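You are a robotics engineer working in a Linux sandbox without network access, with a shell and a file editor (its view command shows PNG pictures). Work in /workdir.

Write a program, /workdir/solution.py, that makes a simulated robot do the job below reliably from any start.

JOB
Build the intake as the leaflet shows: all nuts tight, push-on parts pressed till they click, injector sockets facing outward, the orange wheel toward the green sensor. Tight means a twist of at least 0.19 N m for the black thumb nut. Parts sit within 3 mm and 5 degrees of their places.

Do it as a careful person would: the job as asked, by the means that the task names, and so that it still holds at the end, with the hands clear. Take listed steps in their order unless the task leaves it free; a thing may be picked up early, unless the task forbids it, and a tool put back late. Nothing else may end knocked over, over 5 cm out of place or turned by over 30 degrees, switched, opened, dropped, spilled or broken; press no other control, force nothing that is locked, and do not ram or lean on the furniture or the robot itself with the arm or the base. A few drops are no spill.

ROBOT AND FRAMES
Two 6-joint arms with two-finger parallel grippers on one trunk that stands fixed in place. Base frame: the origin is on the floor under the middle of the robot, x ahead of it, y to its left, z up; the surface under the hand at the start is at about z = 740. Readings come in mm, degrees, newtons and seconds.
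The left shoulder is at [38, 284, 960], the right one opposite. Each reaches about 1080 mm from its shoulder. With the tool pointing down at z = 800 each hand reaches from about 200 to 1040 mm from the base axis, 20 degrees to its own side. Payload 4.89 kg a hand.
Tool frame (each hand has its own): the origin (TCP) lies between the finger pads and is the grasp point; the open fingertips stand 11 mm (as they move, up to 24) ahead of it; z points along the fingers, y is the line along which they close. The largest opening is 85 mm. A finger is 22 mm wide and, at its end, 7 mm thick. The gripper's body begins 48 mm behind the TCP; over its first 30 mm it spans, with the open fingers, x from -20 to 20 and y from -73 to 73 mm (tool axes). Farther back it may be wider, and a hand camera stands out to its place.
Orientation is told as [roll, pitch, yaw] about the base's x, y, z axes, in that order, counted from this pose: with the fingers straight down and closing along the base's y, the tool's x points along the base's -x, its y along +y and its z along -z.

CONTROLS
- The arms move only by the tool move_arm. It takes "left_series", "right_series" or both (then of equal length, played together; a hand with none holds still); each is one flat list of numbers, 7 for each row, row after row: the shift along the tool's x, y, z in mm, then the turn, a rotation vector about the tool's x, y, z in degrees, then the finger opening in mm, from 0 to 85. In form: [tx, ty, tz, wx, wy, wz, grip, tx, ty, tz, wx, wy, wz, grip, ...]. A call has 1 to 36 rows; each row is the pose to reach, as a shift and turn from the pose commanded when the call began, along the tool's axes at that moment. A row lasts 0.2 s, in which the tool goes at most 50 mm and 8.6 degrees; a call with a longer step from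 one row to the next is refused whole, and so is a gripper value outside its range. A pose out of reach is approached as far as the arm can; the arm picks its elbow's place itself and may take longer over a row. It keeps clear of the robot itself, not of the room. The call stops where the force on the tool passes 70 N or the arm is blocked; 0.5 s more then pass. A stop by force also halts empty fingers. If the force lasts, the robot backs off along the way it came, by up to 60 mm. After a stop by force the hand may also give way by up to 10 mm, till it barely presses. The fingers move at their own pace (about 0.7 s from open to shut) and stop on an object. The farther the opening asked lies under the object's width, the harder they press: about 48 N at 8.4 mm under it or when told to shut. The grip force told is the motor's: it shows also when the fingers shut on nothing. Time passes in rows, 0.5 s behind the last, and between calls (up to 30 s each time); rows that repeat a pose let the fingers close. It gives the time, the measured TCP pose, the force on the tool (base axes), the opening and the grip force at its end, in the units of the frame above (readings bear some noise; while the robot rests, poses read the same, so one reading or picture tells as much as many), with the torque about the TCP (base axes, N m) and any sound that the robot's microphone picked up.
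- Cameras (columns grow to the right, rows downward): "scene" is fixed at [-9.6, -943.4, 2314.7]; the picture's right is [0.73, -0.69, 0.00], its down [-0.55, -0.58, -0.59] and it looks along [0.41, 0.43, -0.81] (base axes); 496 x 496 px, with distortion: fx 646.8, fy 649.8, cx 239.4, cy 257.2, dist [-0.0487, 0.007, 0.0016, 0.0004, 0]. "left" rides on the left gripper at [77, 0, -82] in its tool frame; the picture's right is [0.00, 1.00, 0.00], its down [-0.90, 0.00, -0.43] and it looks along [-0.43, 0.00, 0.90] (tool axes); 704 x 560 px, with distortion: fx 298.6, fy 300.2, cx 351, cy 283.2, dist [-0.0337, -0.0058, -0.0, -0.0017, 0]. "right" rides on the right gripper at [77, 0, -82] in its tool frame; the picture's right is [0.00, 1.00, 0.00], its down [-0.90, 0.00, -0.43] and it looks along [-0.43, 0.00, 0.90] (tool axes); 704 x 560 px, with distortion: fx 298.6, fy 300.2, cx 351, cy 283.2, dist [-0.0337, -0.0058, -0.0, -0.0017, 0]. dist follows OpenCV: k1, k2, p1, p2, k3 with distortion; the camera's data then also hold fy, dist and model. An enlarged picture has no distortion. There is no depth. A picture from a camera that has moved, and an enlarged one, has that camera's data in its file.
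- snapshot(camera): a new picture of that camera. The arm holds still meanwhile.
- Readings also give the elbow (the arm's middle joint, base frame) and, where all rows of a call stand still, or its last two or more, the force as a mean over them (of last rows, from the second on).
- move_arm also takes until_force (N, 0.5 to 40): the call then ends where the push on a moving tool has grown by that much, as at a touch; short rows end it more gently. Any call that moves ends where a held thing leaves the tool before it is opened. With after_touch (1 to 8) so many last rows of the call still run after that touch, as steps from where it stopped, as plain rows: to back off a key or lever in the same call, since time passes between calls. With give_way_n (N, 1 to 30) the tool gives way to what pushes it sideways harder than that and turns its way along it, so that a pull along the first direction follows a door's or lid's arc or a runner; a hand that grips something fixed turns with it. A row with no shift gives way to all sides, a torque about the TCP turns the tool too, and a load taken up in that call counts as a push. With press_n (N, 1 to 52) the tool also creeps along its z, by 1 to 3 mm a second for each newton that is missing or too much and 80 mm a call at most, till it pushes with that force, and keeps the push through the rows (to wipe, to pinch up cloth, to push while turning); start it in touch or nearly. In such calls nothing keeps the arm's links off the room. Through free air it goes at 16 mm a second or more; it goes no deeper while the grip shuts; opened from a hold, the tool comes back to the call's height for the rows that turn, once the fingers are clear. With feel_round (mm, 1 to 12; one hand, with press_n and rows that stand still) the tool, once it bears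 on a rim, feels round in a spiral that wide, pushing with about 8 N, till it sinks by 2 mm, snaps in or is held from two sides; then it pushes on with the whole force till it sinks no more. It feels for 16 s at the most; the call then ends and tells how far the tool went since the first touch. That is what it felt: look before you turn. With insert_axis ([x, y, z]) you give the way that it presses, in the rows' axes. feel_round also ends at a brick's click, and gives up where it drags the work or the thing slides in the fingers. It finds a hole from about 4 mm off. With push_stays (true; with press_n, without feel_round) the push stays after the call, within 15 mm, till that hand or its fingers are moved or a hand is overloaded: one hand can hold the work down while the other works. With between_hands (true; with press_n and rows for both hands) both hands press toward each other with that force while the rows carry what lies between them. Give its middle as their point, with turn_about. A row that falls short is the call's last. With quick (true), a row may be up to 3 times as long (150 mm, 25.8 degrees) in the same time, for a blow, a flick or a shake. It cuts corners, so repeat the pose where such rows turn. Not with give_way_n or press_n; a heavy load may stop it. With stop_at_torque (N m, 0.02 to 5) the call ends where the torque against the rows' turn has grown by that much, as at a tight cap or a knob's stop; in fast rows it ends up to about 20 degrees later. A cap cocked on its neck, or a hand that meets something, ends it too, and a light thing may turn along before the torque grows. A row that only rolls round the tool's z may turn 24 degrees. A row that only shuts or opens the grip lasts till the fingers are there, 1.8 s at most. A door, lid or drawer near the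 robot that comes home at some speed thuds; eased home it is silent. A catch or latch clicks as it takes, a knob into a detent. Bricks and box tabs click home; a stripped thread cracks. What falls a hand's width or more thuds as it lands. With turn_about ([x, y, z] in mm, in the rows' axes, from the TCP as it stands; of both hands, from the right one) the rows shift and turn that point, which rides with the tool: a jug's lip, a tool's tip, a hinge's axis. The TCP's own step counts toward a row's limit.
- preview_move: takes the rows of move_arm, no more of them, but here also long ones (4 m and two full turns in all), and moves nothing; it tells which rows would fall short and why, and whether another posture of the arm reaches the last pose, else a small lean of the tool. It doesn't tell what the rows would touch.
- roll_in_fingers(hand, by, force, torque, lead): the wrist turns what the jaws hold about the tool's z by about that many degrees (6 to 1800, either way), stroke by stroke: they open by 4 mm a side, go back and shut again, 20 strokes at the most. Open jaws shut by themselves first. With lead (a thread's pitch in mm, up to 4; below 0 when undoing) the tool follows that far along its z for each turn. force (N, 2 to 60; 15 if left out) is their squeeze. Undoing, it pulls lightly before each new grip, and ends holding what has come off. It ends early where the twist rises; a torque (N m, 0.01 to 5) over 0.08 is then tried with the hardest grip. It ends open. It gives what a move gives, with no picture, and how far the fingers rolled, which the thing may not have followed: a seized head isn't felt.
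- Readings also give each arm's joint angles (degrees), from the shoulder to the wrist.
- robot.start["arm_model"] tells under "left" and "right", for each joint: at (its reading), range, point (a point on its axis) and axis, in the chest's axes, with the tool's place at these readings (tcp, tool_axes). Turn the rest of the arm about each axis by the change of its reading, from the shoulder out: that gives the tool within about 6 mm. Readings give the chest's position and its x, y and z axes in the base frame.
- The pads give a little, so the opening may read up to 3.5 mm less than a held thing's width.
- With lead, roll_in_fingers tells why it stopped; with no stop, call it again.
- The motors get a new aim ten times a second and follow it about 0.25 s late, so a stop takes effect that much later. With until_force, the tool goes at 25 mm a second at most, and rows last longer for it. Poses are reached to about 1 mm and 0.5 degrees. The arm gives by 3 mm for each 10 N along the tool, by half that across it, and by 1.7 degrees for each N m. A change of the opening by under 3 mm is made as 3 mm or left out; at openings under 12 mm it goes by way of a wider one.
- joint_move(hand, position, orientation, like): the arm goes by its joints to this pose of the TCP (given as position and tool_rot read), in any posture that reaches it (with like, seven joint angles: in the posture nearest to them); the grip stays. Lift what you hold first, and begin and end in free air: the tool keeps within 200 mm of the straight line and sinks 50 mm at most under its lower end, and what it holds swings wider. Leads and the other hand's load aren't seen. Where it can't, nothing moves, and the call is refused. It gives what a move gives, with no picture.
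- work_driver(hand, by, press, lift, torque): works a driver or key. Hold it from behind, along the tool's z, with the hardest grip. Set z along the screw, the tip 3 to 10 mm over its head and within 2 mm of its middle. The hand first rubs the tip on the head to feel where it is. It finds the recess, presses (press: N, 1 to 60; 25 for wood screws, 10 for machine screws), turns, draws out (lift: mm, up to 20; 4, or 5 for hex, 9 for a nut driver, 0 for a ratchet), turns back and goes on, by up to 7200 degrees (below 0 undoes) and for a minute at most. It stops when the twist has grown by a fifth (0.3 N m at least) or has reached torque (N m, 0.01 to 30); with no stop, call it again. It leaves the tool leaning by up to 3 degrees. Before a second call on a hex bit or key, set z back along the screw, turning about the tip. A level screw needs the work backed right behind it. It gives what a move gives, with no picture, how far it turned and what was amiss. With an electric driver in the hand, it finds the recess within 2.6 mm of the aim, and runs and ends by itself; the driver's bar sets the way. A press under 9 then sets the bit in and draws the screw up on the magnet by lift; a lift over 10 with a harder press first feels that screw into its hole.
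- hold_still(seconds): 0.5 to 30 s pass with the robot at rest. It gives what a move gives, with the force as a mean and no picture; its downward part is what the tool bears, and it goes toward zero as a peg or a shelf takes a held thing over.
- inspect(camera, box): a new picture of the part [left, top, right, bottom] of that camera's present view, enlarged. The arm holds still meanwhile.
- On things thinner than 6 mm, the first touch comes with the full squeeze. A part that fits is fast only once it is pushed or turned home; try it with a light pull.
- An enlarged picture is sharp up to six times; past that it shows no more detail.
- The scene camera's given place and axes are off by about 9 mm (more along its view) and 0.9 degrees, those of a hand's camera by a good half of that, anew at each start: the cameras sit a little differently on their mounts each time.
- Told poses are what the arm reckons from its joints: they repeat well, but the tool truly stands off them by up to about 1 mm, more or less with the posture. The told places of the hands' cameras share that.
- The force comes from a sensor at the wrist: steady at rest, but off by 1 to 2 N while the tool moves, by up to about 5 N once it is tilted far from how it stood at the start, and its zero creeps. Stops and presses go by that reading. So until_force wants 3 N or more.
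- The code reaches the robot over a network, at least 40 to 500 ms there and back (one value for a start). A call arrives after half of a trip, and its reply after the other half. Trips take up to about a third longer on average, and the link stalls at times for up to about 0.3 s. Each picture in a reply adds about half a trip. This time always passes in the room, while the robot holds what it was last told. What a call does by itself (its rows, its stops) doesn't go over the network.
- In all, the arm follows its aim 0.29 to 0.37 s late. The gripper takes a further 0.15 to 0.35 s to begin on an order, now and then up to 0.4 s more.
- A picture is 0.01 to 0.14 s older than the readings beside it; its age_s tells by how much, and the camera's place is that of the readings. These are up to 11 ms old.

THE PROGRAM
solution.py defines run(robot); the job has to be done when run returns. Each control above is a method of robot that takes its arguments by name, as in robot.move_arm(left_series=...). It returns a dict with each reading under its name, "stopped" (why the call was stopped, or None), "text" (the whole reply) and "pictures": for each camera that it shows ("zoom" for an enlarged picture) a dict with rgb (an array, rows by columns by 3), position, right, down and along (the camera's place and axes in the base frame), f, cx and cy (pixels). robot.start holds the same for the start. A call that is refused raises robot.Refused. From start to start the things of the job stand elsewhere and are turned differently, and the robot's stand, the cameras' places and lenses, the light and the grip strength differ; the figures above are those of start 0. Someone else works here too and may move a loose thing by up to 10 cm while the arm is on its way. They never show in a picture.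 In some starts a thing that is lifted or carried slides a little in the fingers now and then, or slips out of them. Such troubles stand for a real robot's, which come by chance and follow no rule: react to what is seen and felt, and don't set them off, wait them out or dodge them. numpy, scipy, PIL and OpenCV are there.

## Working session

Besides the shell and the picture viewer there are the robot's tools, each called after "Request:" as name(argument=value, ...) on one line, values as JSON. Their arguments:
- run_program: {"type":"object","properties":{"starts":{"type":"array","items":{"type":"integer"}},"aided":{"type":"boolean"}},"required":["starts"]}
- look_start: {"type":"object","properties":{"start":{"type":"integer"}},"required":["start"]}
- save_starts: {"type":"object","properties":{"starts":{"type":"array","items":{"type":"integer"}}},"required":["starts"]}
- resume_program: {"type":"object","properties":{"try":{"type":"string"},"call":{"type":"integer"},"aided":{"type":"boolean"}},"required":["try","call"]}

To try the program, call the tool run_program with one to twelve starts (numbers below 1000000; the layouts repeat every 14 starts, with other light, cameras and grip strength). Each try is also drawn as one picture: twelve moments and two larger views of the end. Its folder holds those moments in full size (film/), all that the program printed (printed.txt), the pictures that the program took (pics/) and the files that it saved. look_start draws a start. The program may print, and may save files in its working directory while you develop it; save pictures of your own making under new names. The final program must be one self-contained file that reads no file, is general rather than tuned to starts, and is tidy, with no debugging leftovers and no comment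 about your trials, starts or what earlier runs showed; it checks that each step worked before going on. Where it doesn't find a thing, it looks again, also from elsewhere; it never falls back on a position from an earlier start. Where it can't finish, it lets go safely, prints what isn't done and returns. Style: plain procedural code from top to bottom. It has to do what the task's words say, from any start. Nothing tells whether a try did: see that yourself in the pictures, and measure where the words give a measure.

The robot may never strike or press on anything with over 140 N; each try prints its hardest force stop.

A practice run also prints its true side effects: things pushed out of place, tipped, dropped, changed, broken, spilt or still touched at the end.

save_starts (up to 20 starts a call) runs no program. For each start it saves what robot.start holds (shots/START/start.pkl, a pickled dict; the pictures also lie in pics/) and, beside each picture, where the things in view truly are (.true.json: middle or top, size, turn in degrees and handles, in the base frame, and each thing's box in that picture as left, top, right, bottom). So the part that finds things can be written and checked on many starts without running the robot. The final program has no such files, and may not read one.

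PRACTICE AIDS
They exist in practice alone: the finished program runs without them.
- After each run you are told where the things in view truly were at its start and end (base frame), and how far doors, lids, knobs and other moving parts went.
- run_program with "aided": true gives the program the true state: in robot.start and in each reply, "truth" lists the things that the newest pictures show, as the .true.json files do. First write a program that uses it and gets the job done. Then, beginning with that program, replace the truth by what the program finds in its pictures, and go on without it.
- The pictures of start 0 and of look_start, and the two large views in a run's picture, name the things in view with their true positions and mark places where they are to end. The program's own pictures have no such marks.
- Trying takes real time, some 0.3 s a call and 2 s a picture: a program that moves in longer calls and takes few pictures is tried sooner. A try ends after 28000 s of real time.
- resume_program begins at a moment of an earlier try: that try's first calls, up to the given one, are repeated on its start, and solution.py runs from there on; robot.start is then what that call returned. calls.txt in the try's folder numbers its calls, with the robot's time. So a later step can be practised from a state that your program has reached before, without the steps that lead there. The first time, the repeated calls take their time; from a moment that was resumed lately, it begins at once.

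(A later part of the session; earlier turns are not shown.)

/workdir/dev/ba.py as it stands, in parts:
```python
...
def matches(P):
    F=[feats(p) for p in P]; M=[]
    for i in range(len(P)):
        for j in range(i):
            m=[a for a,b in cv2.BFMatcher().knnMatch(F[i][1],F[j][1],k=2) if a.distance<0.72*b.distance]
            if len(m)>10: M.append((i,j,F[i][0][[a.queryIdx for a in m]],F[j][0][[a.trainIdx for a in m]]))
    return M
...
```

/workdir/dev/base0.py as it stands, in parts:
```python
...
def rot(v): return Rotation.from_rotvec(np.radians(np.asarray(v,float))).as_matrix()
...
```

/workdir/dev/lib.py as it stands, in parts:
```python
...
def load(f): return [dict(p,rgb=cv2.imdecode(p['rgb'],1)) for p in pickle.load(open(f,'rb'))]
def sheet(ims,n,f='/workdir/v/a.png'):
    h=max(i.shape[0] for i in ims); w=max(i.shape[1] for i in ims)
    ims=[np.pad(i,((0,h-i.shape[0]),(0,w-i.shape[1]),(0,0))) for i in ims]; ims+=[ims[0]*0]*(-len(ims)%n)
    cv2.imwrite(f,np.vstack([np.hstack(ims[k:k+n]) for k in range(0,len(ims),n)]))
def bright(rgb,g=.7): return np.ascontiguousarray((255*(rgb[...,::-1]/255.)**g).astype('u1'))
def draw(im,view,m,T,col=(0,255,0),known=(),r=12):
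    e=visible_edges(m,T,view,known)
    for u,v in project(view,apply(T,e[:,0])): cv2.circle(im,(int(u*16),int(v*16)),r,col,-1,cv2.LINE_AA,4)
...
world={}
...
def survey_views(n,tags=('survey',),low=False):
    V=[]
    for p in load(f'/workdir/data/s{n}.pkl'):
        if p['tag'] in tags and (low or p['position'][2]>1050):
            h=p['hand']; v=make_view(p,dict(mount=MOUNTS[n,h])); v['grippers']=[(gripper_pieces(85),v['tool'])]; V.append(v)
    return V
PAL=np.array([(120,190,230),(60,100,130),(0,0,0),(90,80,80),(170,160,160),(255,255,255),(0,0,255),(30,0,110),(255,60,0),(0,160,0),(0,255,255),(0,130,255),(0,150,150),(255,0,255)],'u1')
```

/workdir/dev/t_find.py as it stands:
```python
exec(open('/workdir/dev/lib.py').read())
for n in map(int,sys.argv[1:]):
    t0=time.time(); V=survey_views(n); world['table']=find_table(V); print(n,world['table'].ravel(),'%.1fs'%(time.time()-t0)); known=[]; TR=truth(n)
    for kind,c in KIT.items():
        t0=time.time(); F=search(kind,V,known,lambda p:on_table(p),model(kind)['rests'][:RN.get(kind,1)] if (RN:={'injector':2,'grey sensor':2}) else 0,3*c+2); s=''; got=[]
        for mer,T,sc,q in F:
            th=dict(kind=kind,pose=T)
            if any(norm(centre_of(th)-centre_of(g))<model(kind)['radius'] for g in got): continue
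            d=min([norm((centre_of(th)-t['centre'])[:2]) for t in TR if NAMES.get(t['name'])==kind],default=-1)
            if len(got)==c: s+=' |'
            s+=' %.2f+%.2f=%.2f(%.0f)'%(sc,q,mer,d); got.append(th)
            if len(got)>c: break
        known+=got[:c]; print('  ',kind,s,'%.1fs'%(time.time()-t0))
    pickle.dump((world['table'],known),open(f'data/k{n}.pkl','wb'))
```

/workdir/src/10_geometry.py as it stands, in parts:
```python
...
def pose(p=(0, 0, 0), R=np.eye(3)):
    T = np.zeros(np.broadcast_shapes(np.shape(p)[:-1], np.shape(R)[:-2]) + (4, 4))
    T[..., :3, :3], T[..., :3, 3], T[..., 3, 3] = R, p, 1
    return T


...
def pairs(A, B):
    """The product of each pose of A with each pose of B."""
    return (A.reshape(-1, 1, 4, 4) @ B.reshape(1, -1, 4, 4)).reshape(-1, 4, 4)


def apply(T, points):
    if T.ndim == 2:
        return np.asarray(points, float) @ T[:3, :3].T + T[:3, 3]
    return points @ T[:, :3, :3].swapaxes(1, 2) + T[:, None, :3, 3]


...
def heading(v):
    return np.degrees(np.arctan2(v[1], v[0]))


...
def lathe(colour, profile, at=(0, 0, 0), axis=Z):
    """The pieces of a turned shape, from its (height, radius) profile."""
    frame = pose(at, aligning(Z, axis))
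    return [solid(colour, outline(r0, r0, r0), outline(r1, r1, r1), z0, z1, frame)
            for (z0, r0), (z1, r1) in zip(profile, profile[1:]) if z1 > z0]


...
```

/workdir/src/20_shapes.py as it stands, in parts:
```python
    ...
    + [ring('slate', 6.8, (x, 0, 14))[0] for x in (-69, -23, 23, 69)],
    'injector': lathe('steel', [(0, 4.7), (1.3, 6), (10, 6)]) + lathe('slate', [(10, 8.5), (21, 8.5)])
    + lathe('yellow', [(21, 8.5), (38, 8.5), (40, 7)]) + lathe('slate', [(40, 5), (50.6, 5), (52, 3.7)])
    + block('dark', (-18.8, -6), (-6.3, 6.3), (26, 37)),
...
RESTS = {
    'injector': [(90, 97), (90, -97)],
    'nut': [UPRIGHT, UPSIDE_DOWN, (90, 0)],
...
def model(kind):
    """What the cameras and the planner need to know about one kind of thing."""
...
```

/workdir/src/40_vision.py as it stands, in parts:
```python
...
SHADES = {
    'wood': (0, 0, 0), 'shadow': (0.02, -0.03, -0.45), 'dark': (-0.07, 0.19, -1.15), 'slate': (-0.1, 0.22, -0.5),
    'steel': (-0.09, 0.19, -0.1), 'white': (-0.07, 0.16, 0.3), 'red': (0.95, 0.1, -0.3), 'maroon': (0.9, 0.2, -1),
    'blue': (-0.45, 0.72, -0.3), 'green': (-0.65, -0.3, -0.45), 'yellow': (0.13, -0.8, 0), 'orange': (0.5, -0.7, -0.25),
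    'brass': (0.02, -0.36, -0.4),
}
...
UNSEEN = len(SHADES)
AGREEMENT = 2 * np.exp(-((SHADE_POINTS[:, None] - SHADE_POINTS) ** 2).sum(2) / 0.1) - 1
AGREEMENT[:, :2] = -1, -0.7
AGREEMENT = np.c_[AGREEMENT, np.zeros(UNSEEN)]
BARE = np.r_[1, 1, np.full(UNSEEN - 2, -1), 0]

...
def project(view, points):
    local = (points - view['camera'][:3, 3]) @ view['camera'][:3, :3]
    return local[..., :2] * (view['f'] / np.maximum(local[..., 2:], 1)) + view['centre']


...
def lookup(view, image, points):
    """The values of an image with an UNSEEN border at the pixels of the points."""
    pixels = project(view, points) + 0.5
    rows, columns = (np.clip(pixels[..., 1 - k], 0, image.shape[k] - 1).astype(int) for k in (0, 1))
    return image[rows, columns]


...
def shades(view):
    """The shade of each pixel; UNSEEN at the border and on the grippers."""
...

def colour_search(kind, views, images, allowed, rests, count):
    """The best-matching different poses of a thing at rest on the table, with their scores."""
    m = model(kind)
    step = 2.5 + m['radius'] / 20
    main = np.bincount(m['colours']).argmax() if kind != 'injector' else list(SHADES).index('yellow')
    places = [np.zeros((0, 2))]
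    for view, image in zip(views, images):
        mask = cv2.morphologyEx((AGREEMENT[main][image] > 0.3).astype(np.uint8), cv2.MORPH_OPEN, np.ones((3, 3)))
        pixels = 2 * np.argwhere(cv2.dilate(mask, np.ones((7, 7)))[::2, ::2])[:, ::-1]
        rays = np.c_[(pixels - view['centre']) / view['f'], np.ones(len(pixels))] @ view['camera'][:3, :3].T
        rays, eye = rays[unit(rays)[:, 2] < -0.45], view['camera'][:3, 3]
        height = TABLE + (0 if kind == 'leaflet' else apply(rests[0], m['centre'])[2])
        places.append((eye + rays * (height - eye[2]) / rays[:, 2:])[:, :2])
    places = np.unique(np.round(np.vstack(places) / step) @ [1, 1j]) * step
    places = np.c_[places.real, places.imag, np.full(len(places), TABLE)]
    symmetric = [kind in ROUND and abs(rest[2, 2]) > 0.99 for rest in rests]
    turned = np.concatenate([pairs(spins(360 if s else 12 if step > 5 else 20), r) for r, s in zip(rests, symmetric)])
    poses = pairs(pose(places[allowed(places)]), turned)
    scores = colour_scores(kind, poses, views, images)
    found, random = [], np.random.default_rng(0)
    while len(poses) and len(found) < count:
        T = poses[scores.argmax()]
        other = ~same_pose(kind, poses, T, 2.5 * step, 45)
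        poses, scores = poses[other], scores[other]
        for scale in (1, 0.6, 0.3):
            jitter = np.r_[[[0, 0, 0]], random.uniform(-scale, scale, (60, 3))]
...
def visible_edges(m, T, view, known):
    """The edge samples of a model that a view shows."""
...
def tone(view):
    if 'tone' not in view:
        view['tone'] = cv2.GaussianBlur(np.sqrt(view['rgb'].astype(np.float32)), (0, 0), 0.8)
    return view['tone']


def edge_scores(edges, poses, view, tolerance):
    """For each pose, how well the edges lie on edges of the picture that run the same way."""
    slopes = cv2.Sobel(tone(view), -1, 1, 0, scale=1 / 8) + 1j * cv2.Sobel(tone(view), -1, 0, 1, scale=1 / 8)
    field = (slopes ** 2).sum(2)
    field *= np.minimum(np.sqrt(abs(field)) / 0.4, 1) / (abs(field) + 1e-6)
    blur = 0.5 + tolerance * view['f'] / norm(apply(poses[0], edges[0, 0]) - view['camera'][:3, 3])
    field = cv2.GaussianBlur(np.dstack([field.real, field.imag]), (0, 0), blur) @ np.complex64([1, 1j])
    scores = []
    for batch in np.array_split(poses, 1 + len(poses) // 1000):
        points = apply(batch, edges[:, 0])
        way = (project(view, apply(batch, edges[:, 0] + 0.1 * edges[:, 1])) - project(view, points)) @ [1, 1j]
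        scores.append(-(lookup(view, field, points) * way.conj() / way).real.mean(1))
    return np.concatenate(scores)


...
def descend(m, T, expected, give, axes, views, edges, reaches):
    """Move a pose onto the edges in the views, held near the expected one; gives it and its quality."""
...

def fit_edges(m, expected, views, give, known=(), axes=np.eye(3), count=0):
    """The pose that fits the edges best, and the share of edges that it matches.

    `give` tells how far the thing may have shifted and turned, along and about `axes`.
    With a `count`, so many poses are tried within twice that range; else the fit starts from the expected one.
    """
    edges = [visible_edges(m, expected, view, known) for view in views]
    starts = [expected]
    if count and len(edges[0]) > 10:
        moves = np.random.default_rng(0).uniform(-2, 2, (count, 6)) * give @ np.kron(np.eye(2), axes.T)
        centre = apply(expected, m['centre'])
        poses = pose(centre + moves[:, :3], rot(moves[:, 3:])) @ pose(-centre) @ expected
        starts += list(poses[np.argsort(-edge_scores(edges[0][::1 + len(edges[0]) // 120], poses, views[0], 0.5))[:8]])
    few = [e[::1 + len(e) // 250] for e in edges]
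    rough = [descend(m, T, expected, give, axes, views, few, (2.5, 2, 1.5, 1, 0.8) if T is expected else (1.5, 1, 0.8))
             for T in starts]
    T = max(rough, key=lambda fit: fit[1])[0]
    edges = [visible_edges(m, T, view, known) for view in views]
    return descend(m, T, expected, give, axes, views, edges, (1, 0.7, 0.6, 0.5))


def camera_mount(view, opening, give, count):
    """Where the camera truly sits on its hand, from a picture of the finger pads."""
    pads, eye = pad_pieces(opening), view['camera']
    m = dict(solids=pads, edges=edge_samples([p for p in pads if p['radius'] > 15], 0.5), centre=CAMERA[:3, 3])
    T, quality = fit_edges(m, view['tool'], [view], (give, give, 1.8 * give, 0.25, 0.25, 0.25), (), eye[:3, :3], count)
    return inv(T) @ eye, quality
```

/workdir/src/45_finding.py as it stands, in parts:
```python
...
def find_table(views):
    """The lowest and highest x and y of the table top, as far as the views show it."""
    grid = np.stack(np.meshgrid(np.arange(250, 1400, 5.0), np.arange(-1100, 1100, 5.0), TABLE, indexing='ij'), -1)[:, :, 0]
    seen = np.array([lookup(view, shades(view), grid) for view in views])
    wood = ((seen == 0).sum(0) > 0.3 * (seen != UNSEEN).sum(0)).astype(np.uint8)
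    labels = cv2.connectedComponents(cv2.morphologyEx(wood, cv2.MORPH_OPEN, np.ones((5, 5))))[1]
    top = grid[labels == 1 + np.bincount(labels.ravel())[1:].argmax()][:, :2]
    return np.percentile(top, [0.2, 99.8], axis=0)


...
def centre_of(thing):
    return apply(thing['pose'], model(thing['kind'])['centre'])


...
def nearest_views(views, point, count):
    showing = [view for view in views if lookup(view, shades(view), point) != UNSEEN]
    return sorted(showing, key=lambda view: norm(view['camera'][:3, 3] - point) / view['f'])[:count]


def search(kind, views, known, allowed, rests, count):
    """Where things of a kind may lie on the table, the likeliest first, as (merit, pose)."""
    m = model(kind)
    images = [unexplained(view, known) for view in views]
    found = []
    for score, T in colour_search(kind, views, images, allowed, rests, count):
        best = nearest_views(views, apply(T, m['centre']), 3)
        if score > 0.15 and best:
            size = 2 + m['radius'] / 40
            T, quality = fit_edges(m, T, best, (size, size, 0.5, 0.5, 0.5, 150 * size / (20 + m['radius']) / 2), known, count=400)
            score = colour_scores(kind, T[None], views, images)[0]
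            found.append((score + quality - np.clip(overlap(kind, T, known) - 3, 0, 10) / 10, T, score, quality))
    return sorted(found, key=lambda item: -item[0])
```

View /workdir/v/a.png

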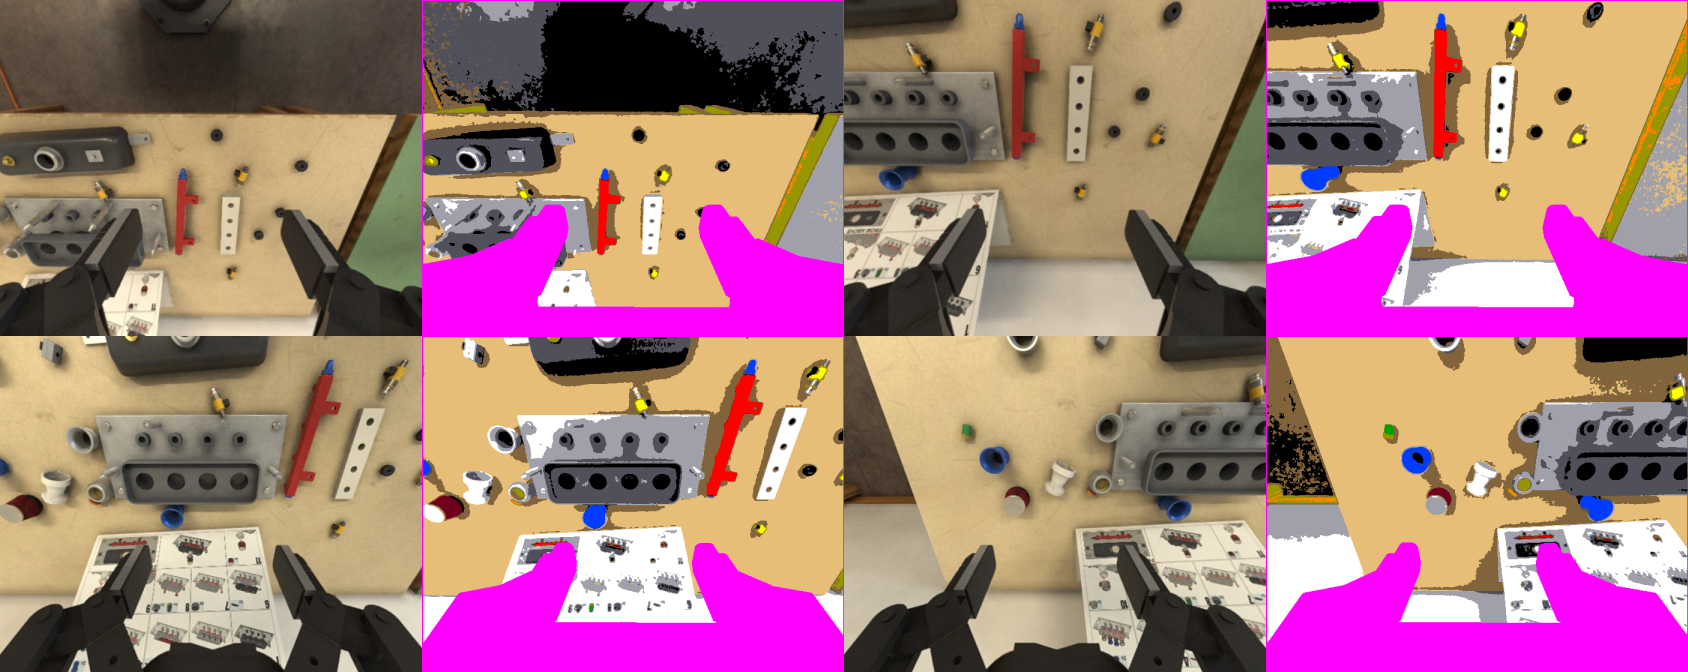

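```bash
cd /workdir; python - <<'E'
s=open('src/45_finding.py').read()
s=s.replace("""    top = grid[labels == 1 + np.bincount(labels.ravel())[1:].argmax()][:, :2]
""","""    top = grid[(labels > 0) & (np.bincount(labels.ravel())[labels] > 1500)][:, :2]
""")
open('src/45_finding.py','w').write(s)
E
(OMP_NUM_THREADS=1 python dev/t_find.py 0 1 2 > /tmp/o1 &  OMP_NUM_THREADS=1 python dev/t_find.py 5 7 11 >/tmp/o2; wait; cat /tmp/o1 /tmp/o2)
```

```text
0 [ 500. -815. 1200.  760.] 0.3s
   base  0.76+0.52=1.28(-1) 6.8s
   leaflet  0.68+0.74=1.42(-1) 2.7s
   cover  0.64+0.53=1.18(1) 2.7s
   holder  0.74+0.69=1.43(-1) | 0.31+0.03=0.34(-1) 7.6s
   rail  0.74+0.53=1.27(1) 1.3s
   blue trumpet  0.74+0.58=1.31(1) 0.69+0.53=1.23(1) 1.2s
   filter  0.59+0.63=1.23(-1) 0.9s
   injector  0.20+0.52=0.72(2) 0.22+0.47=0.69(3) 0.20+0.49=0.68(1) 1.8s
   green sensor  0.52+0.58=1.10(1) 0.5s
   restrictor  0.79+0.57=1.36(-1) | 0.31+0.06=0.37(-1) 8.6s
   throttle  0.36+0.58=0.94(-1) 9.8s
   silver trumpet  0.59+0.64=1.23(1) 0.56+0.57=1.13(1) | 0.33+0.14=0.47(1033) 1.5s
   grey sensor  0.48+0.69=1.17(1) | -0.05+0.28=0.23(1028) 22.6s
   nut  0.72+0.62=1.34(1) 0.68+0.57=1.26(3) 0.67+0.53=1.20(3) 0.64+0.50=1.14(2) | 0.24+0.49=0.49(164) 2.4s
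1 [ 500. -815. 1190.  480.] 0.3s
   base  0.79+0.50=1.29(-1) 6.1s
   leaflet  1.9s
   cover  0.64+0.54=1.18(1) 2.9s
   holder  0.76+0.81=1.57(-1) | 0.52+0.40=0.93(-1) 8.9s
   rail  0.70+0.61=1.31(1) 1.4s
   blue trumpet  0.75+0.58=1.32(1) 0.61+0.49=1.10(1) 1.1s
   filter  0.59+0.61=1.20(-1) 0.8s
   injector  0.31+0.55=0.86(2) 0.22+0.58=0.80(2) 0.18+0.59=0.77(2) 0.04+0.46=0.50(3) 2.6s
   green sensor  0.48+0.67=1.15(1) 0.4s
   restrictor  0.78+0.52=1.31(-1) | 0.53+0.25=0.78(-1) 12.1s
   throttle  0.47+0.54=1.01(-1) 13.2s
   silver trumpet  0.60+0.59=1.19(1) 0.59+0.58=1.17(0) | 0.44+0.34=0.78(476) 1.9s
   grey sensor  0.49+0.62=1.11(1) 19.8s
   nut  0.74+0.69=1.43(2) 0.74+0.65=1.39(2) 0.74+0.65=1.39(2) 0.70+0.59=1.29(2) | 0.18+0.33=0.15(154) 2.6s
2 [ 600. -820. 1295.  475.] 0.3s
   base  0.67+0.43=1.10(-1) 6.0s
   leaflet  0.49+0.28=0.77(-1) 1.7s
   cover  0.62+0.47=1.09(2) 2.5s
   holder  0.75+0.59=1.34(-1) | 0.40+0.32=0.72(-1) 4.5s
   rail  0.72+0.60=1.32(1) 1.1s
   blue trumpet  0.75+0.56=1.31(2) 0.69+0.56=1.25(2) | 0.39+0.21=0.31(38) 1.0s
   filter  0.62+0.59=1.21(-1) 0.8s
   injector  0.21+0.62=0.83(1) 0.31+0.51=0.82(2) 0.14+0.50=0.64(1) 2.0s
   green sensor  0.46+0.62=1.07(2) 0.7s
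   restrictor  0.68+0.55=1.23(-1) | 0.39+0.12=0.51(-1) 5.5s
   throttle  0.48+0.64=1.12(-1) 6.0s
   silver trumpet  0.58+0.48=1.07(2) 0.61+0.44=1.04(1) | 0.36+0.37=0.73(294) 1.2s
   grey sensor  0.52+0.58=1.10(2) | 0.28+0.39=-0.32(443) 9.8s
   nut  0.74+0.67=1.40(1) 0.75+0.64=1.39(2) 0.76+0.61=1.37(2) 0.62+0.56=1.18(3) | 0.55+0.30=0.68(166) 2.1s
5 [ 450. -515. 1140.  775.] 0.4s
   base  0.70+0.27=0.97(-1) 5.5s
   leaflet  0.63+0.86=1.49(-1) 2.3s
   cover  0.61+0.57=1.18(2) 2.1s
   holder  0.72+0.87=1.59(-1) 4.2s
   rail  0.74+0.64=1.38(2) 1.1s
   blue trumpet  0.81+0.58=1.39(1) 0.79+0.54=1.33(1) 1.2s
   filter  0.65+0.63=1.28(-1) 0.8s
   injector  0.24+0.62=0.87(2) 0.23+0.60=0.83(2) 0.28+0.55=0.83(1) 0.11+0.64=0.75(2) 2.3s
   green sensor  0.43+0.67=1.10(2) 0.8s
   restrictor  0.76+0.55=1.31(-1) 4.3s
   throttle  0.45+0.49=0.95(-1) 4.9s
   silver trumpet  0.57+0.60=1.17(2) 0.56+0.53=1.10(2) | 0.27+0.27=0.55(539) 1.2s
   grey sensor  0.63+0.31=0.82(417) | 0.54+0.38=0.82(524) 5.4s
   nut  0.73+0.74=1.47(2) 0.63+0.65=1.28(2) 0.61+0.66=1.27(2) 0.44+0.35=0.79(80) 2.1s
7 [ 495. -715. 1180.  575.] 0.3s
   base  0.76+0.40=1.16(-1) 6.1s
   leaflet  0.63+0.94=1.57(-1) 1.8s
   cover  0.63+0.49=1.11(1) 2.2s
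   holder  0.70+0.55=1.26(-1) 3.5s
   rail  0.69+0.44=1.13(2) 1.1s
   blue trumpet  0.65+0.56=1.21(2) 0.69+0.52=1.21(1) 0.9s
   filter  0.53+0.59=1.13(-1) 0.7s
   injector  0.21+0.44=0.65(3) 0.21+0.43=0.63(3) 0.20+0.43=0.47(6) 2.1s
   green sensor  0.38+0.66=1.04(2) 0.4s
   restrictor  0.78+0.58=1.36(-1) 3.7s
   throttle  0.43+0.54=0.97(-1) 4.1s
   silver trumpet  0.63+0.48=1.11(1) 0.60+0.49=1.09(2) | 0.30+0.23=0.53(670) 1.0s
   grey sensor  0.54+0.70=1.25(2) 5.3s
   nut  0.63+0.56=1.19(2) 0.64+0.47=1.11(2) 0.45+0.62=1.07(4) 0.59+0.44=1.03(3) | 0.42+0.45=0.68(554) 2.2s
11 [ 350. -615. 1045.  675.] 0.3s
   base  0.67+0.25=0.92(-1) 5.7s
   leaflet  0.72+0.52=1.24(-1) 2.3s
   cover  0.66+0.41=1.07(1) 1.9s
   holder  0.73+0.66=1.38(-1) 3.9s
   rail  0.72+0.61=1.34(2) 1.1s
   blue trumpet  0.75+0.48=1.22(2) 0.67+0.52=1.20(2) 1.0s
   filter  0.69+0.43=1.12(-1) 0.8s
   injector  0.29+0.55=0.85(0) 0.25+0.54=0.80(1) 0.18+0.54=0.71(2) 0.18+0.48=0.66(1) 2.7s
   green sensor  0.47+0.47=0.94(0) 0.7s
   restrictor  0.75+0.52=1.27(-1) | 0.45+0.12=0.57(-1) 4.4s
   throttle  0.51+0.50=1.01(-1) 4.7s
   silver trumpet  0.60+0.49=1.09(2) 0.53+0.56=1.09(1) | 0.34+0.25=0.59(397) 1.3s
   grey sensor  0.60+0.50=1.10(2) 6.4s
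   nut  0.71+0.70=1.41(1) 0.72+0.60=1.33(1) 0.61+0.69=1.30(2) 0.48+0.53=0.85(2) | 0.38+0.33=0.71(323) 2.0s
```

```bash
cd /workdir; cat >> dev/lib.py <<'E'
def overlay(v,known,scale=1):
    im=bright(v['rgb'],.8)
    if scale!=1: im=cv2.resize(im,None,fx=scale,fy=scale,interpolation=cv2.INTER_CUBIC); v=dict(v,f=v['f']*scale,centre=(v['centre']+.5)*scale-.5,rgb=im)
    for t in known: draw(im,v,model(t['kind']),t['pose'],known=[k for k in known if k is not t],r=10)
    return im
def crop(v,P,rad,px=280):
    c=project(v,np.array(P,float)); r=rad*v['f']/((P-v['camera'][:3,3])@v['camera'][:3,2]); s=px/2/r
    M=np.array([[s,0,px/2-s*c[0]],[0,s,px/2-s*c[1]]]); w=dict(v,rgb=cv2.warpAffine(v['rgb'],M,(px,px),flags=cv2.INTER_CUBIC),f=v['f']*s,centre=M@np.r_[v['centre'],1]); w.pop('tone',0)
    w['shades']=cv2.warpAffine(shades(v),M,(px,px),flags=cv2.INTER_NEAREST); return w
E
cat > /tmp/a.py <<'E'
exec(open('/workdir/dev/lib.py').read())
ims=[]
for n,i in ((5,1),(11,5),(1,5),(2,5)):
    V=survey_views(n); tb,K=pickle.load(open(f'data/k{n}.pkl','rb')); ims.append(overlay(V[i],K))
sheet(ims,2)
E
python /tmp/a.py 0
```

```text
(no output)
```

View /workdir/v/a.png

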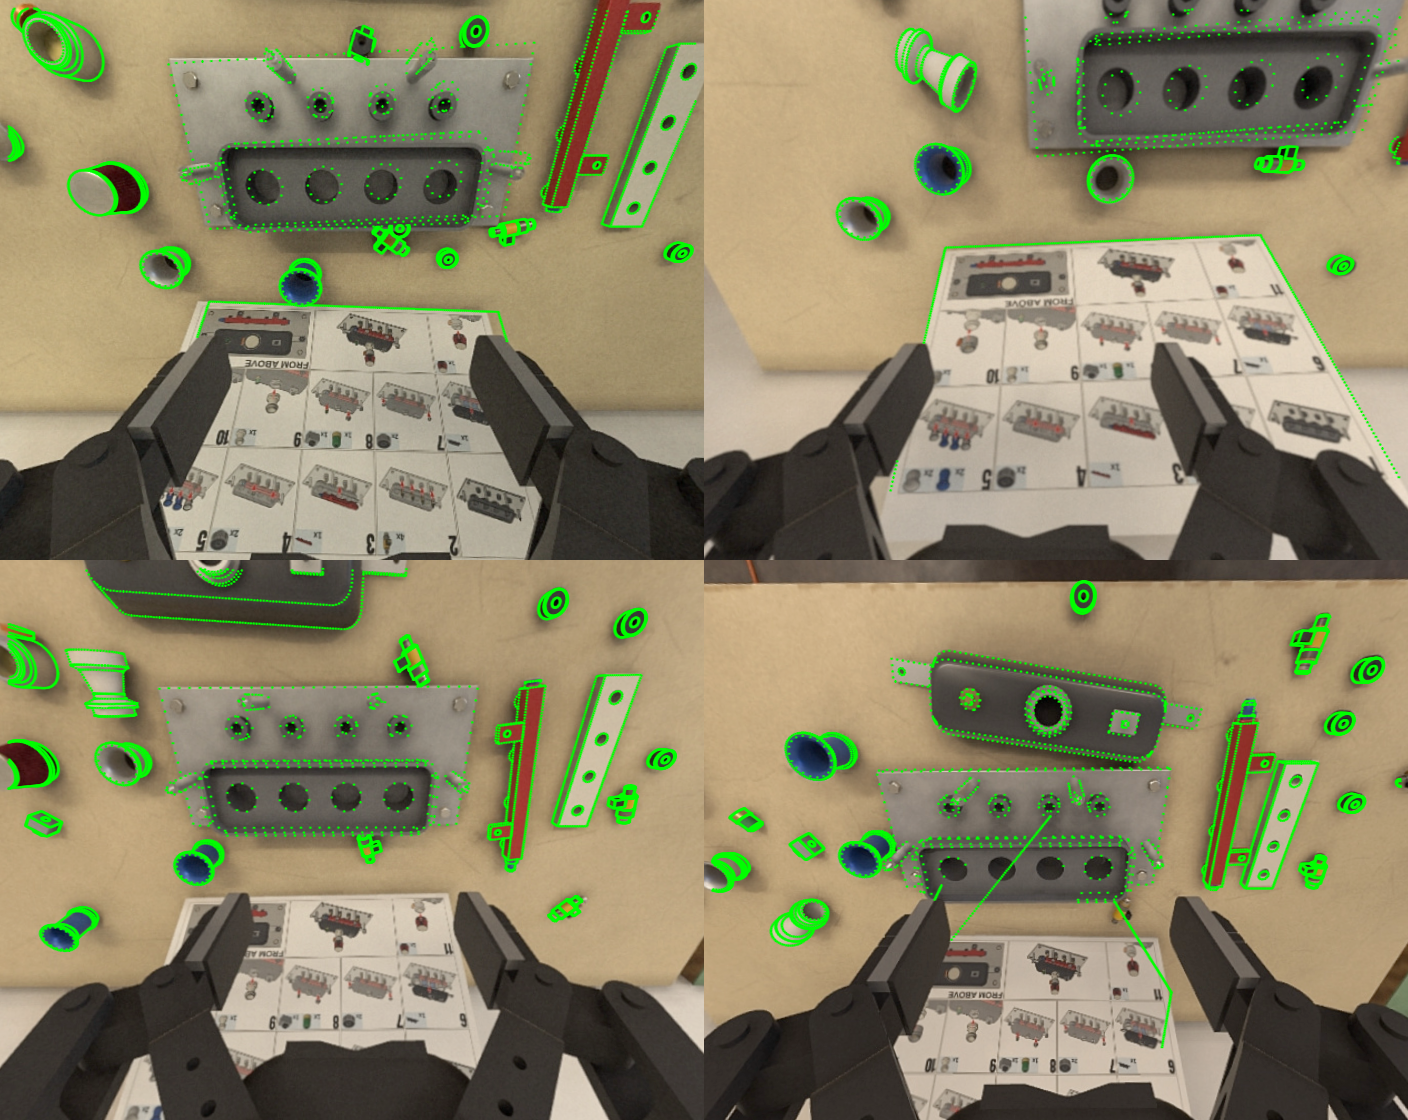

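```bash
cd /workdir; cat > /tmp/a.py <<'E'
exec(open('/workdir/dev/lib.py').read())
ims=[];r2=[]
for n in (0,5):
  V=survey_views(n); tb,K=pickle.load(open(f'data/k{n}.pkl','rb'))
  for t in [k for k in K if k['kind']=='injector'][:2]+[k for k in K if k['kind'] in('throttle','green sensor')]:
    v=nearest_views(V,centre_of(t),1)[0]; w=crop(v,centre_of(t),40,200); ims.append(w['rgb'][...,::-1]); r2.append(PAL[w['shades']])
P=load('data/photo0.pkl'); print([(i,p['tag'],p['hand']) for i,p in enumerate(P)])
sheet(ims+r2,8)
E
python /tmp/a.py 0
```

```text
[(0, 'cal', 'right'), (1, 'restr', 'right'), (2, 'throt', 'right'), (3, 'filter', 'right'), (4, 'blue', 'right'), (5, 'green', 'right'), (6, 'cal', 'right'), (7, 'green', 'right'), (8, 'blue', 'right'), (9, 'restr', 'right'), (10, 'cal', 'right'), (11, 'grey', 'right'), (12, 'silver', 'right'), (13, 'coverR', 'right'), (14, 'restr', 'right'), (15, 'throt', 'right'), (16, 'cal', 'right'), (17, 'restr', 'right'), (18, 'throt', 'right'), (19, 'filter', 'right'), (20, 'blue', 'right'), (21, 'green', 'right'), (22, 'grey', 'right'), (23, 'silver', 'right'), (24, 'cal', 'right'), (25, 'restr', 'right'), (26, 'throt', 'right'), (27, 'filter', 'right'), (28, 'blue', 'right'), (29, 'green', 'right'), (30, 'grey', 'right'), (31, 'silver', 'right'), (32, 'base', 'right'), (33, 'cover', 'right'), (34, 'cal', 'right'), (35, 'baseR', 'right'), (36, 'base', 'right'), (37, 'coverR', 'right'), (38, 'grey', 'right'), (39, 'cal', 'right'), (40, 'baseR', 'right'), (41, 'baseL', 'right'), (42, 'base', 'right'), (43, 'cal', 'right'), (44, 'grey', 'right'), (45, 'silver', 'right'), (46, 'green', 'right'), (47, 'restr', 'right'), (48, 'cal', 'right'), (49, 'coverR', 'right'), (50, 'coverC', 'right'), (51, 'coverL', 'right'), (52, 'cover', 'right'),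 (53, 'baseR', 'right'), (54, 'baseL', 'right'), (55, 'cal', 'right'), (56, 'coverR', 'right'), (57, 'coverC', 'right'), (58, 'coverL', 'right'), (59, 'cover', 'right'), (60, 'baseR', 'right'), (61, 'baseL', 'right'), (62, 'spin', 'right'), (63, 'spinz', 'right'), (64, 'spin', 'right'), (65, 'spinz', 'right'), (66, 'spin', 'right'), (67, 'spinz', 'right'), (68, 'spin', 'right'), (69, 'spinz', 'right'), (70, 'spin', 'right'), (71, 'spinz', 'right'), (72, 'cal', 'left'), (73, 'inj', 'left'), (74, 'nut', 'left'), (75, 'holder', 'left'), (76, 'railA', 'left'), (77, 'cal', 'left'), (78, 'rail', 'left'), (79, 'railA', 'left'), (80, 'railB', 'left'), (81, 'holder', 'left'), (82, 'baseL', 'left'), (83, 'cal', 'left'), (84, 'rail', 'left'), (85, 'railA', 'left'), (86, 'railB', 'left'), (87, 'holder', 'left'), (88, 'inj', 'left'), (89, 'nut', 'left'), (90, 'base', 'left'), (91, 'baseL', 'left'), (92, 'cal', 'left'), (93, 'inj', 'left'), (94, 'nut', 'left'), (95, 'cal', 'left'), (96, 'inj', 'left'), (97, 'nut', 'left'), (98, 'railA', 'left'), (99, 'inj2', 'left'), (100, 'cal', 'left'), (101, 'inj2', 'left'), (102, 'cal', 'left'), (103, 'rail', 'left'), (104, 'railA', 'left'), (105, 'railB', 'left'), (106, 'spin', 'left'), (107, 'spinz', 'left'), (108, 'spin', 'left'), (109, 'spinz', 'left'), (110, 'spin', 'left'), (111, 'spinz', 'left'), (112, 'spin', 'left'), (113, 'spinz', 'left'), (114, 'spin', 'left'), (115, 'spinz', 'left')]
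```

View /workdir/v/a.png

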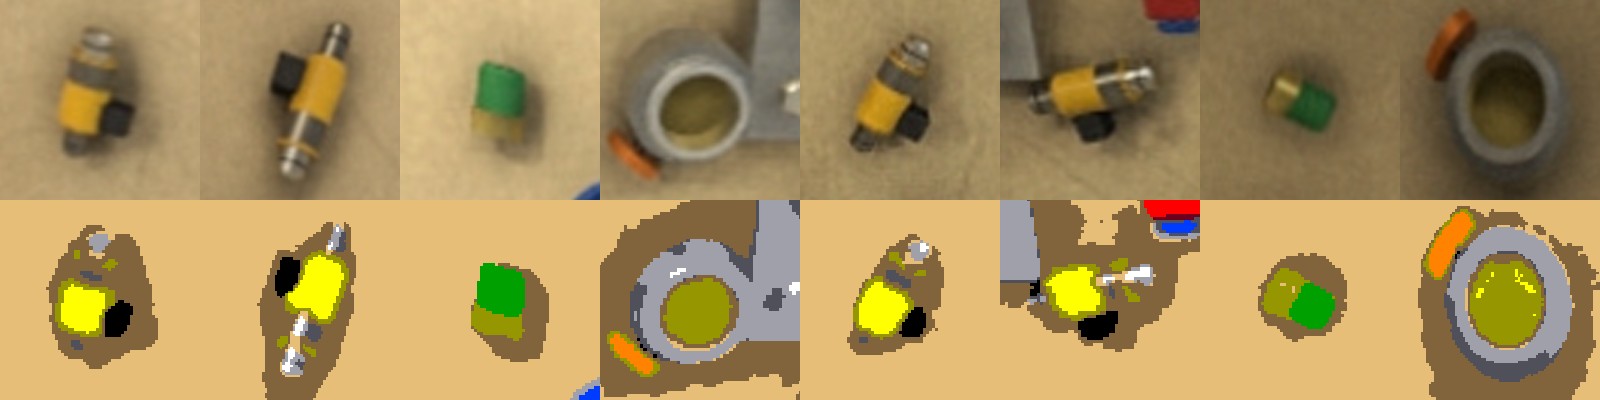

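```bash
cd /workdir; python - <<'E'
s=open('src/20_shapes.py').read()
s=s.replace("""lathe('steel', [(0, 4.7), (1.3, 6), (10, 6)]) + lathe('slate', [(10, 8.5), (21, 8.5)])
    + lathe('yellow', [(21, 8.5), (38, 8.5), (40, 7)]) + lathe('slate', [(40, 5), (50.6, 5), (52, 3.7)])""",
"""lathe('chrome', [(0, 4.7), (1.3, 6), (10, 6), (10, 8.5), (21, 8.5)])
    + lathe('yellow', [(21, 8.5), (38, 8.5), (40, 7)]) + lathe('chrome', [(40, 5), (50.6, 5), (52, 3.7)])""")
s=s.replace("'injector': [(90, 97), (90, -97)],","'injector': [(tilt, spin) for tilt in (90, 78, 102) for spin in (97, -97)],")
open('src/20_shapes.py','w').write(s)
s=open('src/40_vision.py').read()
s=s.replace("'brass': (0.02, -0.36, -0.4),","'brass': (0.02, -0.36, -0.4), 'chrome': (-0.1, 0.22, -0.5),")
s=s.replace("AGREEMENT[:, :2] = -1, -0.7\n","AGREEMENT[:, :2] = -1, -0.7\nAGREEMENT[-1, :2] = -0.6, 0.4\n")
a=s.index("    main = np.bincount(m['colours'])"); b=s.index("    symmetric = ")
s=s[:a]+'''    main = list(SHADES).index('yellow') if kind == 'injector' else np.bincount(m['colours']).argmax()
    places = places_on_table(step)
    places = places[allowed(places)]
    probes = places + apply(rests[0], m['centre'])
    votes, voters = np.zeros((2, len(places)))
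    for view, image in zip(views, images):
        mask = cv2.morphologyEx((AGREEMENT[main][image] > 0.3).astype(np.uint8), cv2.MORPH_OPEN, np.ones((3, 3)))
        width = int(view['f'] / 350 * (5 + m['radius'] / 5))
        seen = lookup(view, image, probes) != UNSEEN
        votes += seen * lookup(view, cv2.dilate(mask, np.ones((width, width))), probes)
        voters += seen
    places = places[(votes > 0.5 * voters) | (voters < (kind == 'leaflet'))]
'''+s[b:]
s=s.replace("poses = pairs(pose(places[allowed(places)]), turned)","poses = pairs(pose(places), turned)")
s=s.replace('''def colour_search(kind''','''def places_on_table(step):
    (x0, y0), (x1, y1) = world['table']
    return np.stack(np.meshgrid(np.arange(x0, x1, step), np.arange(y0, y1, step), TABLE), -1).reshape(-1, 3)


def colour_search(kind''')
a=s.index("def fit_edges"); b=s.index("def camera_mount")
s=s[:a]+'''def fit_edges(m, expected, views, give, known=(), axes=np.eye(3), count=0, tolerance=0.5):
    """The pose that fits the edges best, and the share of edges that it matches.

    `give` tells how far the thing may have shifted and turned, along and about `axes`. Besides the
    expected pose, `count` poses within twice that range are tried; one has to be right to the `tolerance`.
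    """
    edges = [visible_edges(m, expected, view, known) for view in views]
    starts = [expected]
    if count:
        moves = np.random.default_rng(0).uniform(-2, 2, (count, 6)) * give @ np.kron(np.eye(2), axes.T)
        centre = apply(expected, m['centre'])
        poses = pose(centre + moves[:, :3], rot(moves[:, 3:])) @ pose(-centre) @ expected
        scores = np.zeros(count)
        for view, samples in zip(views, edges):
            if len(samples) > 10:
                scores += len(samples) * edge_scores(samples[::1 + len(samples) // 120], poses, view, tolerance)
        starts += list(poses[np.argsort(-scores)[:6]])
    few = [e[::1 + len(e) // 250] for e in edges]
    rough = [descend(m, T, expected, give, axes, views, few, np.geomspace(4 * tolerance, 0.8, 4)) for T in starts]
    T = max(rough, key=lambda fit: fit[1])[0]
    edges = [visible_edges(m, T, view, known) for view in views]
    return descend(m, T, expected, give, axes, views, edges, (1, 0.7, 0.6, 0.5))


'''+s[b:]
s=s.replace('''    slopes = cv2.Sobel(tone(view), -1, 1, 0, scale=1 / 8) + 1j * cv2.Sobel(tone(view), -1, 0, 1, scale=1 / 8)
    field = (slopes ** 2).sum(2)
    field *= np.minimum(np.sqrt(abs(field)) / 0.4, 1) / (abs(field) + 1e-6)
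    blur = 0.5 + tolerance * view['f'] / norm(apply(poses[0], edges[0, 0]) - view['camera'][:3, 3])
    field = cv2.GaussianBlur(np.dstack([field.real, field.imag]), (0, 0), blur) @ np.complex64([1, 1j])
''','''    u, v = (cv2.Sobel(tone(view), -1, k, 1 - k, scale=1 / 8) for k in (1, 0))
    u, v = (cv2.transform(product, np.ones((1, 3))) for product in (u * u - v * v, 2 * u * v))
    size = cv2.magnitude(u, v) + 1e-6
    size /= np.minimum(np.sqrt(size) / 0.4, 1)
    blur = 0.5 + tolerance * view['f'] / norm(apply(poses[0], edges[0, 0]) - view['camera'][:3, 3])
    field = cv2.GaussianBlur(cv2.merge([u / size, v / size]), (0, 0), blur).view(np.complex64)[..., 0]
''')
open('src/40_vision.py','w').write(s)
s=open('src/45_finding.py').read()
a=s.index("            size = 2 + m"); b=s.index("            score = colour_scores")
s=s[:a]+'''            shift, lean = 2 + m['radius'] / 35, 4 if kind == 'injector' else 0.3
            give = shift, shift, 0.3 + lean / 4, lean, lean, 100 * shift / m['radius']
            T, quality = fit_edges(m, T, best, give, known, count=1000, tolerance=shift / 4)
'''+s[b:]
s=s.replace("if score > 0.15 and best:","if score > 0.25 and best:")
open('src/45_finding.py','w').write(s)
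E
sed -i "s/'injector':2,/'injector':6,/" dev/t_find.py
python - <<'E'
s=open('/workdir/dev/t_find.py').read()
s=s.replace("known+=got[:c]; print('  ',kind,s,'%.1fs'%(time.time()-t0))","known+=got[:c]; print(' ',kind[:8],s,end=';' if time.time()-t0<3 else ' %.0fs;'%(time.time()-t0))").replace("s+=' %.2f+%.2f=%.2f(%.0f)'%(sc,q,mer,d)","s+=' %.0f+%.0f'%(100*sc,100*q)+('(%.0f)'%d if d>3 else '')+('o' if sc+q-mer>.05 else '')").replace("    pickle.dump","    print(' T %.0f'%(time.time()-t00)); pickle.dump").replace("    t0=time.time(); V=","    t00=t0=time.time(); V=").replace(",'%.1fs'%(time.time()-t0)); known=[]",",end=''); known=[]")
open('/workdir/dev/t_find.py','w').write(s)
E
export OMP_NUM_THREADS=1 OPENCV_FOR_THREADS_NUM=1; (python dev/t_find.py 0 1 2 3 4 5 6 > /tmp/o1 &  python dev/t_find.py 7 8 9 10 11 12 13 >/tmp/o2; wait; cat /tmp/o1 /tmp/o2)
```

```text
0 [ 500. -815. 1200.  760.]  base  76+58 7s;  leaflet  64+72 4s;  cover  64+53;  holder  74+68 | 21+6 7s;  rail  75+52;  blue tru  76+57 69+53;  filter  59+63;  injector  43+53 44+53 39+52 30+52 4s;  green se  49+58;  restrict  79+56 | 31+3 9s;  throttle  35+60 9s;  silver t  42+34(250)o 44+7(1125) | 35+14(1022);  grey sen  48+69 | -3+23(1033) 22s;  nut  74+62 69+57(3) 67+53 63+51 | 22+24(193); T 74
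1 [ 500. -815. 1190.  480.]  base  79+50 6s;  leaflet  3s;  cover  64+53;  holder  76+81 | 54+39 8s;  rail  70+60;  blue tru  75+57 58+50;  filter  59+61;  injector  46+57 41+59 32+65 35+59 5s;  green se  48+67;  restrict  79+52 | 51+29 11s;  throttle  46+52 12s;  silver t  60+60 37+35(234) | 37+34(461);  grey sen  49+71 13s;  nut  73+69 73+65 73+64 71+58; T 69
2 [ 600. -820. 1295.  475.]  base  63+30 7s;  leaflet  47+18 3s;  cover  59+48;  holder  75+59 | 45+39o 5s;  rail  72+59;  blue tru  75+56 68+56 | 44+21(39)o;  filter  62+59;  injector  45+60 48+51 31+53(4) 33+49 4s;  green se  47+59;  restrict  68+55 | 54+25 6s;  throttle  44+58 5s;  silver t  63+45 60+48 | 43+31(641);  grey sen  52+58 | 24+26(460)o 7s;  nut  77+64 71+66 76+60 62+55 | 28+41(166)o; T 49
3 [ 450. -765. 1140.  810.]  base  66+53 7s;  leaflet  71+67 4s;  cover  62+56;  holder  73+69 | 20+9 6s;  rail  79+54;  blue tru  68+73 72+61;  filter  60+65;  injector  39+64 43+58 39+55 26+51 4s;  green se  53+66;  restrict  68+55 7s;  throttle  54+60 8s;  silver t  61+58 41+11(1067) | 37+10(1053);  grey sen  61+71 15s;  nut  79+73 73+63 73+62 75+57 | 54+49(175)o; T 61
4 [ 450. -670. 1135.  625.]  base  76+46 6s;  leaflet  68+54 3s;  cover  64+57;  holder  78+71 | 47+36o 3s;  rail  76+53;  blue tru  68+54(3) 63+54;  filter  67+58;  injector  47+60 37+56(3) 37+49 33+47;  green se  52+61;  restrict  81+62 | 43+27o 4s;  throttle  39+54 3s;  silver t  61+47(4) 62+46(4) | 35+18(530)o;  grey sen  60+63(4) 4s;  nut  85+60 75+68 76+64 77+57 | 24+43(294); T 37
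5 [ 450. -515. 1140.  775.]  base  70+51 6s;  leaflet  67+69 3s;  cover  60+57;  holder  75+87;  rail  76+63;  blue tru  79+58 80+54;  filter  65+63;  injector  44+64 41+64 42+55 33+54(11);  green se  44+67;  restrict  76+55 | 39+12 3s;  throttle  46+50 3s;  silver t  59+59 56+59 | 30+25(528);  grey sen  55+70 | 57+30(418) 3s;  nut  77+76 65+66 65+64 67+60; T 34
6 [ 550. -820. 1245.  475.]  base  62+48 6s;  leaflet  60+92;  cover  66+45;  holder  74+77 3s;  rail  75+64;  blue tru  73+44 67+42(3);  filter  61+49;  injector  47+53 40+56 35+56 35+56 4s;  green se  49+52;  restrict  74+59 | 42+15 4s;  throttle  24+50;  silver t  64+52 65+50 | 29+24(461);  grey sen  56+52 | 20+23(439)o 5s;  nut  71+67 69+62 68+60 44+70 | 43+33(169); T 38
7 [ 495. -715. 1180.  575.]  base  76+48 6s;  leaflet  59+39 3s;  cover  62+49;  holder  70+55 | 45+31o 3s;  rail  70+44;  blue tru  70+52 64+55;  filter  53+59;  injector  46+49 32+49(4) 32+46(3) 37+39(11) 4s;  green se  38+66;  restrict  79+56 | 36+33o 4s;  throttle  43+54 4s;  silver t  59+49 58+49 | 45+37(285)o;  grey sen  54+70 4s;  nut  63+55 64+46 46+60(4) 61+44 | 40+44(554)o; T 40
8 [ 445. -770. 1135.  525.]  base  76+37 6s;  leaflet  64+70;  cover  65+54;  holder  76+55 | 51+28 3s;  rail  75+63;  blue tru  74+57(4) 71+52(4);  filter  64+73;  injector  48+48 41+44 34+50 35+49 4s;  green se  49+71(4);  restrict  74+56 | 58+27o 4s;  throttle  46+53 4s;  silver t  56+59(5) 49+30(658) | 37+18(745);  grey sen  51+63(4) 4s;  nut  67+53 62+52 69+41 60+50 | 40+26(344); T 38
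9 [ 550. -620. 1240.  675.]  base  73+50 6s;  leaflet  62+96 3s;  cover  67+52;  holder  74+68;  rail  61+59;  blue tru  78+54 77+53;  filter  36+59;  injector  45+57 45+52 36+58 38+55 4s;  green se  49+58;  restrict  75+47;  throttle  47+50;  silver t  60+52 57+53 | 23+23(743);  grey sen  61+58 3s;  nut  73+69 68+63 65+66 61+68; T 35
10 [ 550. -670. 1245.  625.]  base  78+47 7s;  leaflet  63+82 4s;  cover  67+44;  holder  75+68 4s;  rail  75+52;  blue tru  79+61 56+44(3);  filter  54+63;  injector  47+56 44+50 32+55;  green se  42+54;  restrict  80+54 5s;  throttle  51+59 4s;  silver t  62+48 54+51 | 38+14(397);  grey sen  60+74 5s;  nut  76+68 76+66 67+63 69+61 | 26+48(629)o; T 43
11 [ 350. -615. 1045.  675.]  base  74+46 5s;  leaflet  68+48;  cover  66+43;  holder  73+65 | 47+38 5s;  rail  73+61;  blue tru  73+51 75+48;  filter  71+42;  injector  50+57 44+56 44+54 48+49 3s;  green se  53+48;  restrict  76+51 | 46+26 7s;  throttle  48+51 7s;  silver t  58+49 43+27(131) | 39+22(97);  grey sen  62+57 9s;  nut  71+69 73+60 63+69 70+53 | 26+37(352); T 50
12 [ 450. -715. 1140.  580.]  base  75+51 6s;  leaflet  66+98 4s;  cover  63+55;  holder  78+74;  rail  73+62;  blue tru  68+56 67+54;  filter  55+68;  injector  46+58 45+56 42+57 31+37(8) 3s;  green se  53+63;  restrict  75+57 | 36+9;  throttle  54+51 3s;  silver t  62+50 57+53 | 24+21(274);  grey sen  56+64 | 56+49(443)o;  nut  73+74 72+64 71+66 69+65; T 34
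13 [ 550. -715. 1245.  575.]  base  75+35 7s;  leaflet  56+81 3s;  cover  63+36(3);  holder  71+74 | 46+47 4s;  rail  69+47;  blue tru  72+41(3) 70+43;  filter  61+54;  injector  41+60 37+57 37+47 28+47(15) 4s;  green se  50+57;  restrict  80+48 | 47+30 5s;  throttle  37+52 5s;  silver t  65+55 57+48(3) | 43+29(490);  grey sen  44+54 | 30+17(295)o 6s;  nut  68+62 65+59 61+58 51+63 | 31+18(264); T 46
```

```bash
cd /workdir; cat > /tmp/a.py <<'E'
exec(open('/workdir/dev/lib.py').read())
for n in (0,1,3,8):
    V=survey_views(n); v=V[2]; shades(v); tb,K=pickle.load(open(f'data/k{n}.pkl','rb')); y=K[0]['pose'][1,3]+760
    p=project(v,np.array([850.,y,740])).astype(int); c=np.log(v['rgb'][p[1]-8:p[1]+8,p[0]-8:p[0]+8].mean((0,1))+2)-world['wood']; print(n,p,c[0]-c[1],c[2]-c[1],c.max(),K[0]['pose'][:3,3],heading(K[0]['pose'][:3,0]))
E
python /tmp/a.py
```

```text
0 [433 241] -0.311546258780834 -0.04493646742909352 -0.22873130162755562 [ 807.56 -169.23  739.94] 0.08459890265064207
1 [433 247] -0.30908340133139234 -0.016846226816984 -0.22836326362042847 [ 806.76 -169.39  738.89] 0.04397608610238113
3 [466 243] -0.30110022071377784 -0.04427001568011946 -0.19207267735336586 [ 757.1  -119.99  740.21] 0.03455832360671981
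8 [467 243] -0.3259818184654497 -0.01790136360481931 -0.22385413324653847 [ 754.88 -121.58  738.44] -0.20593823291497293
```

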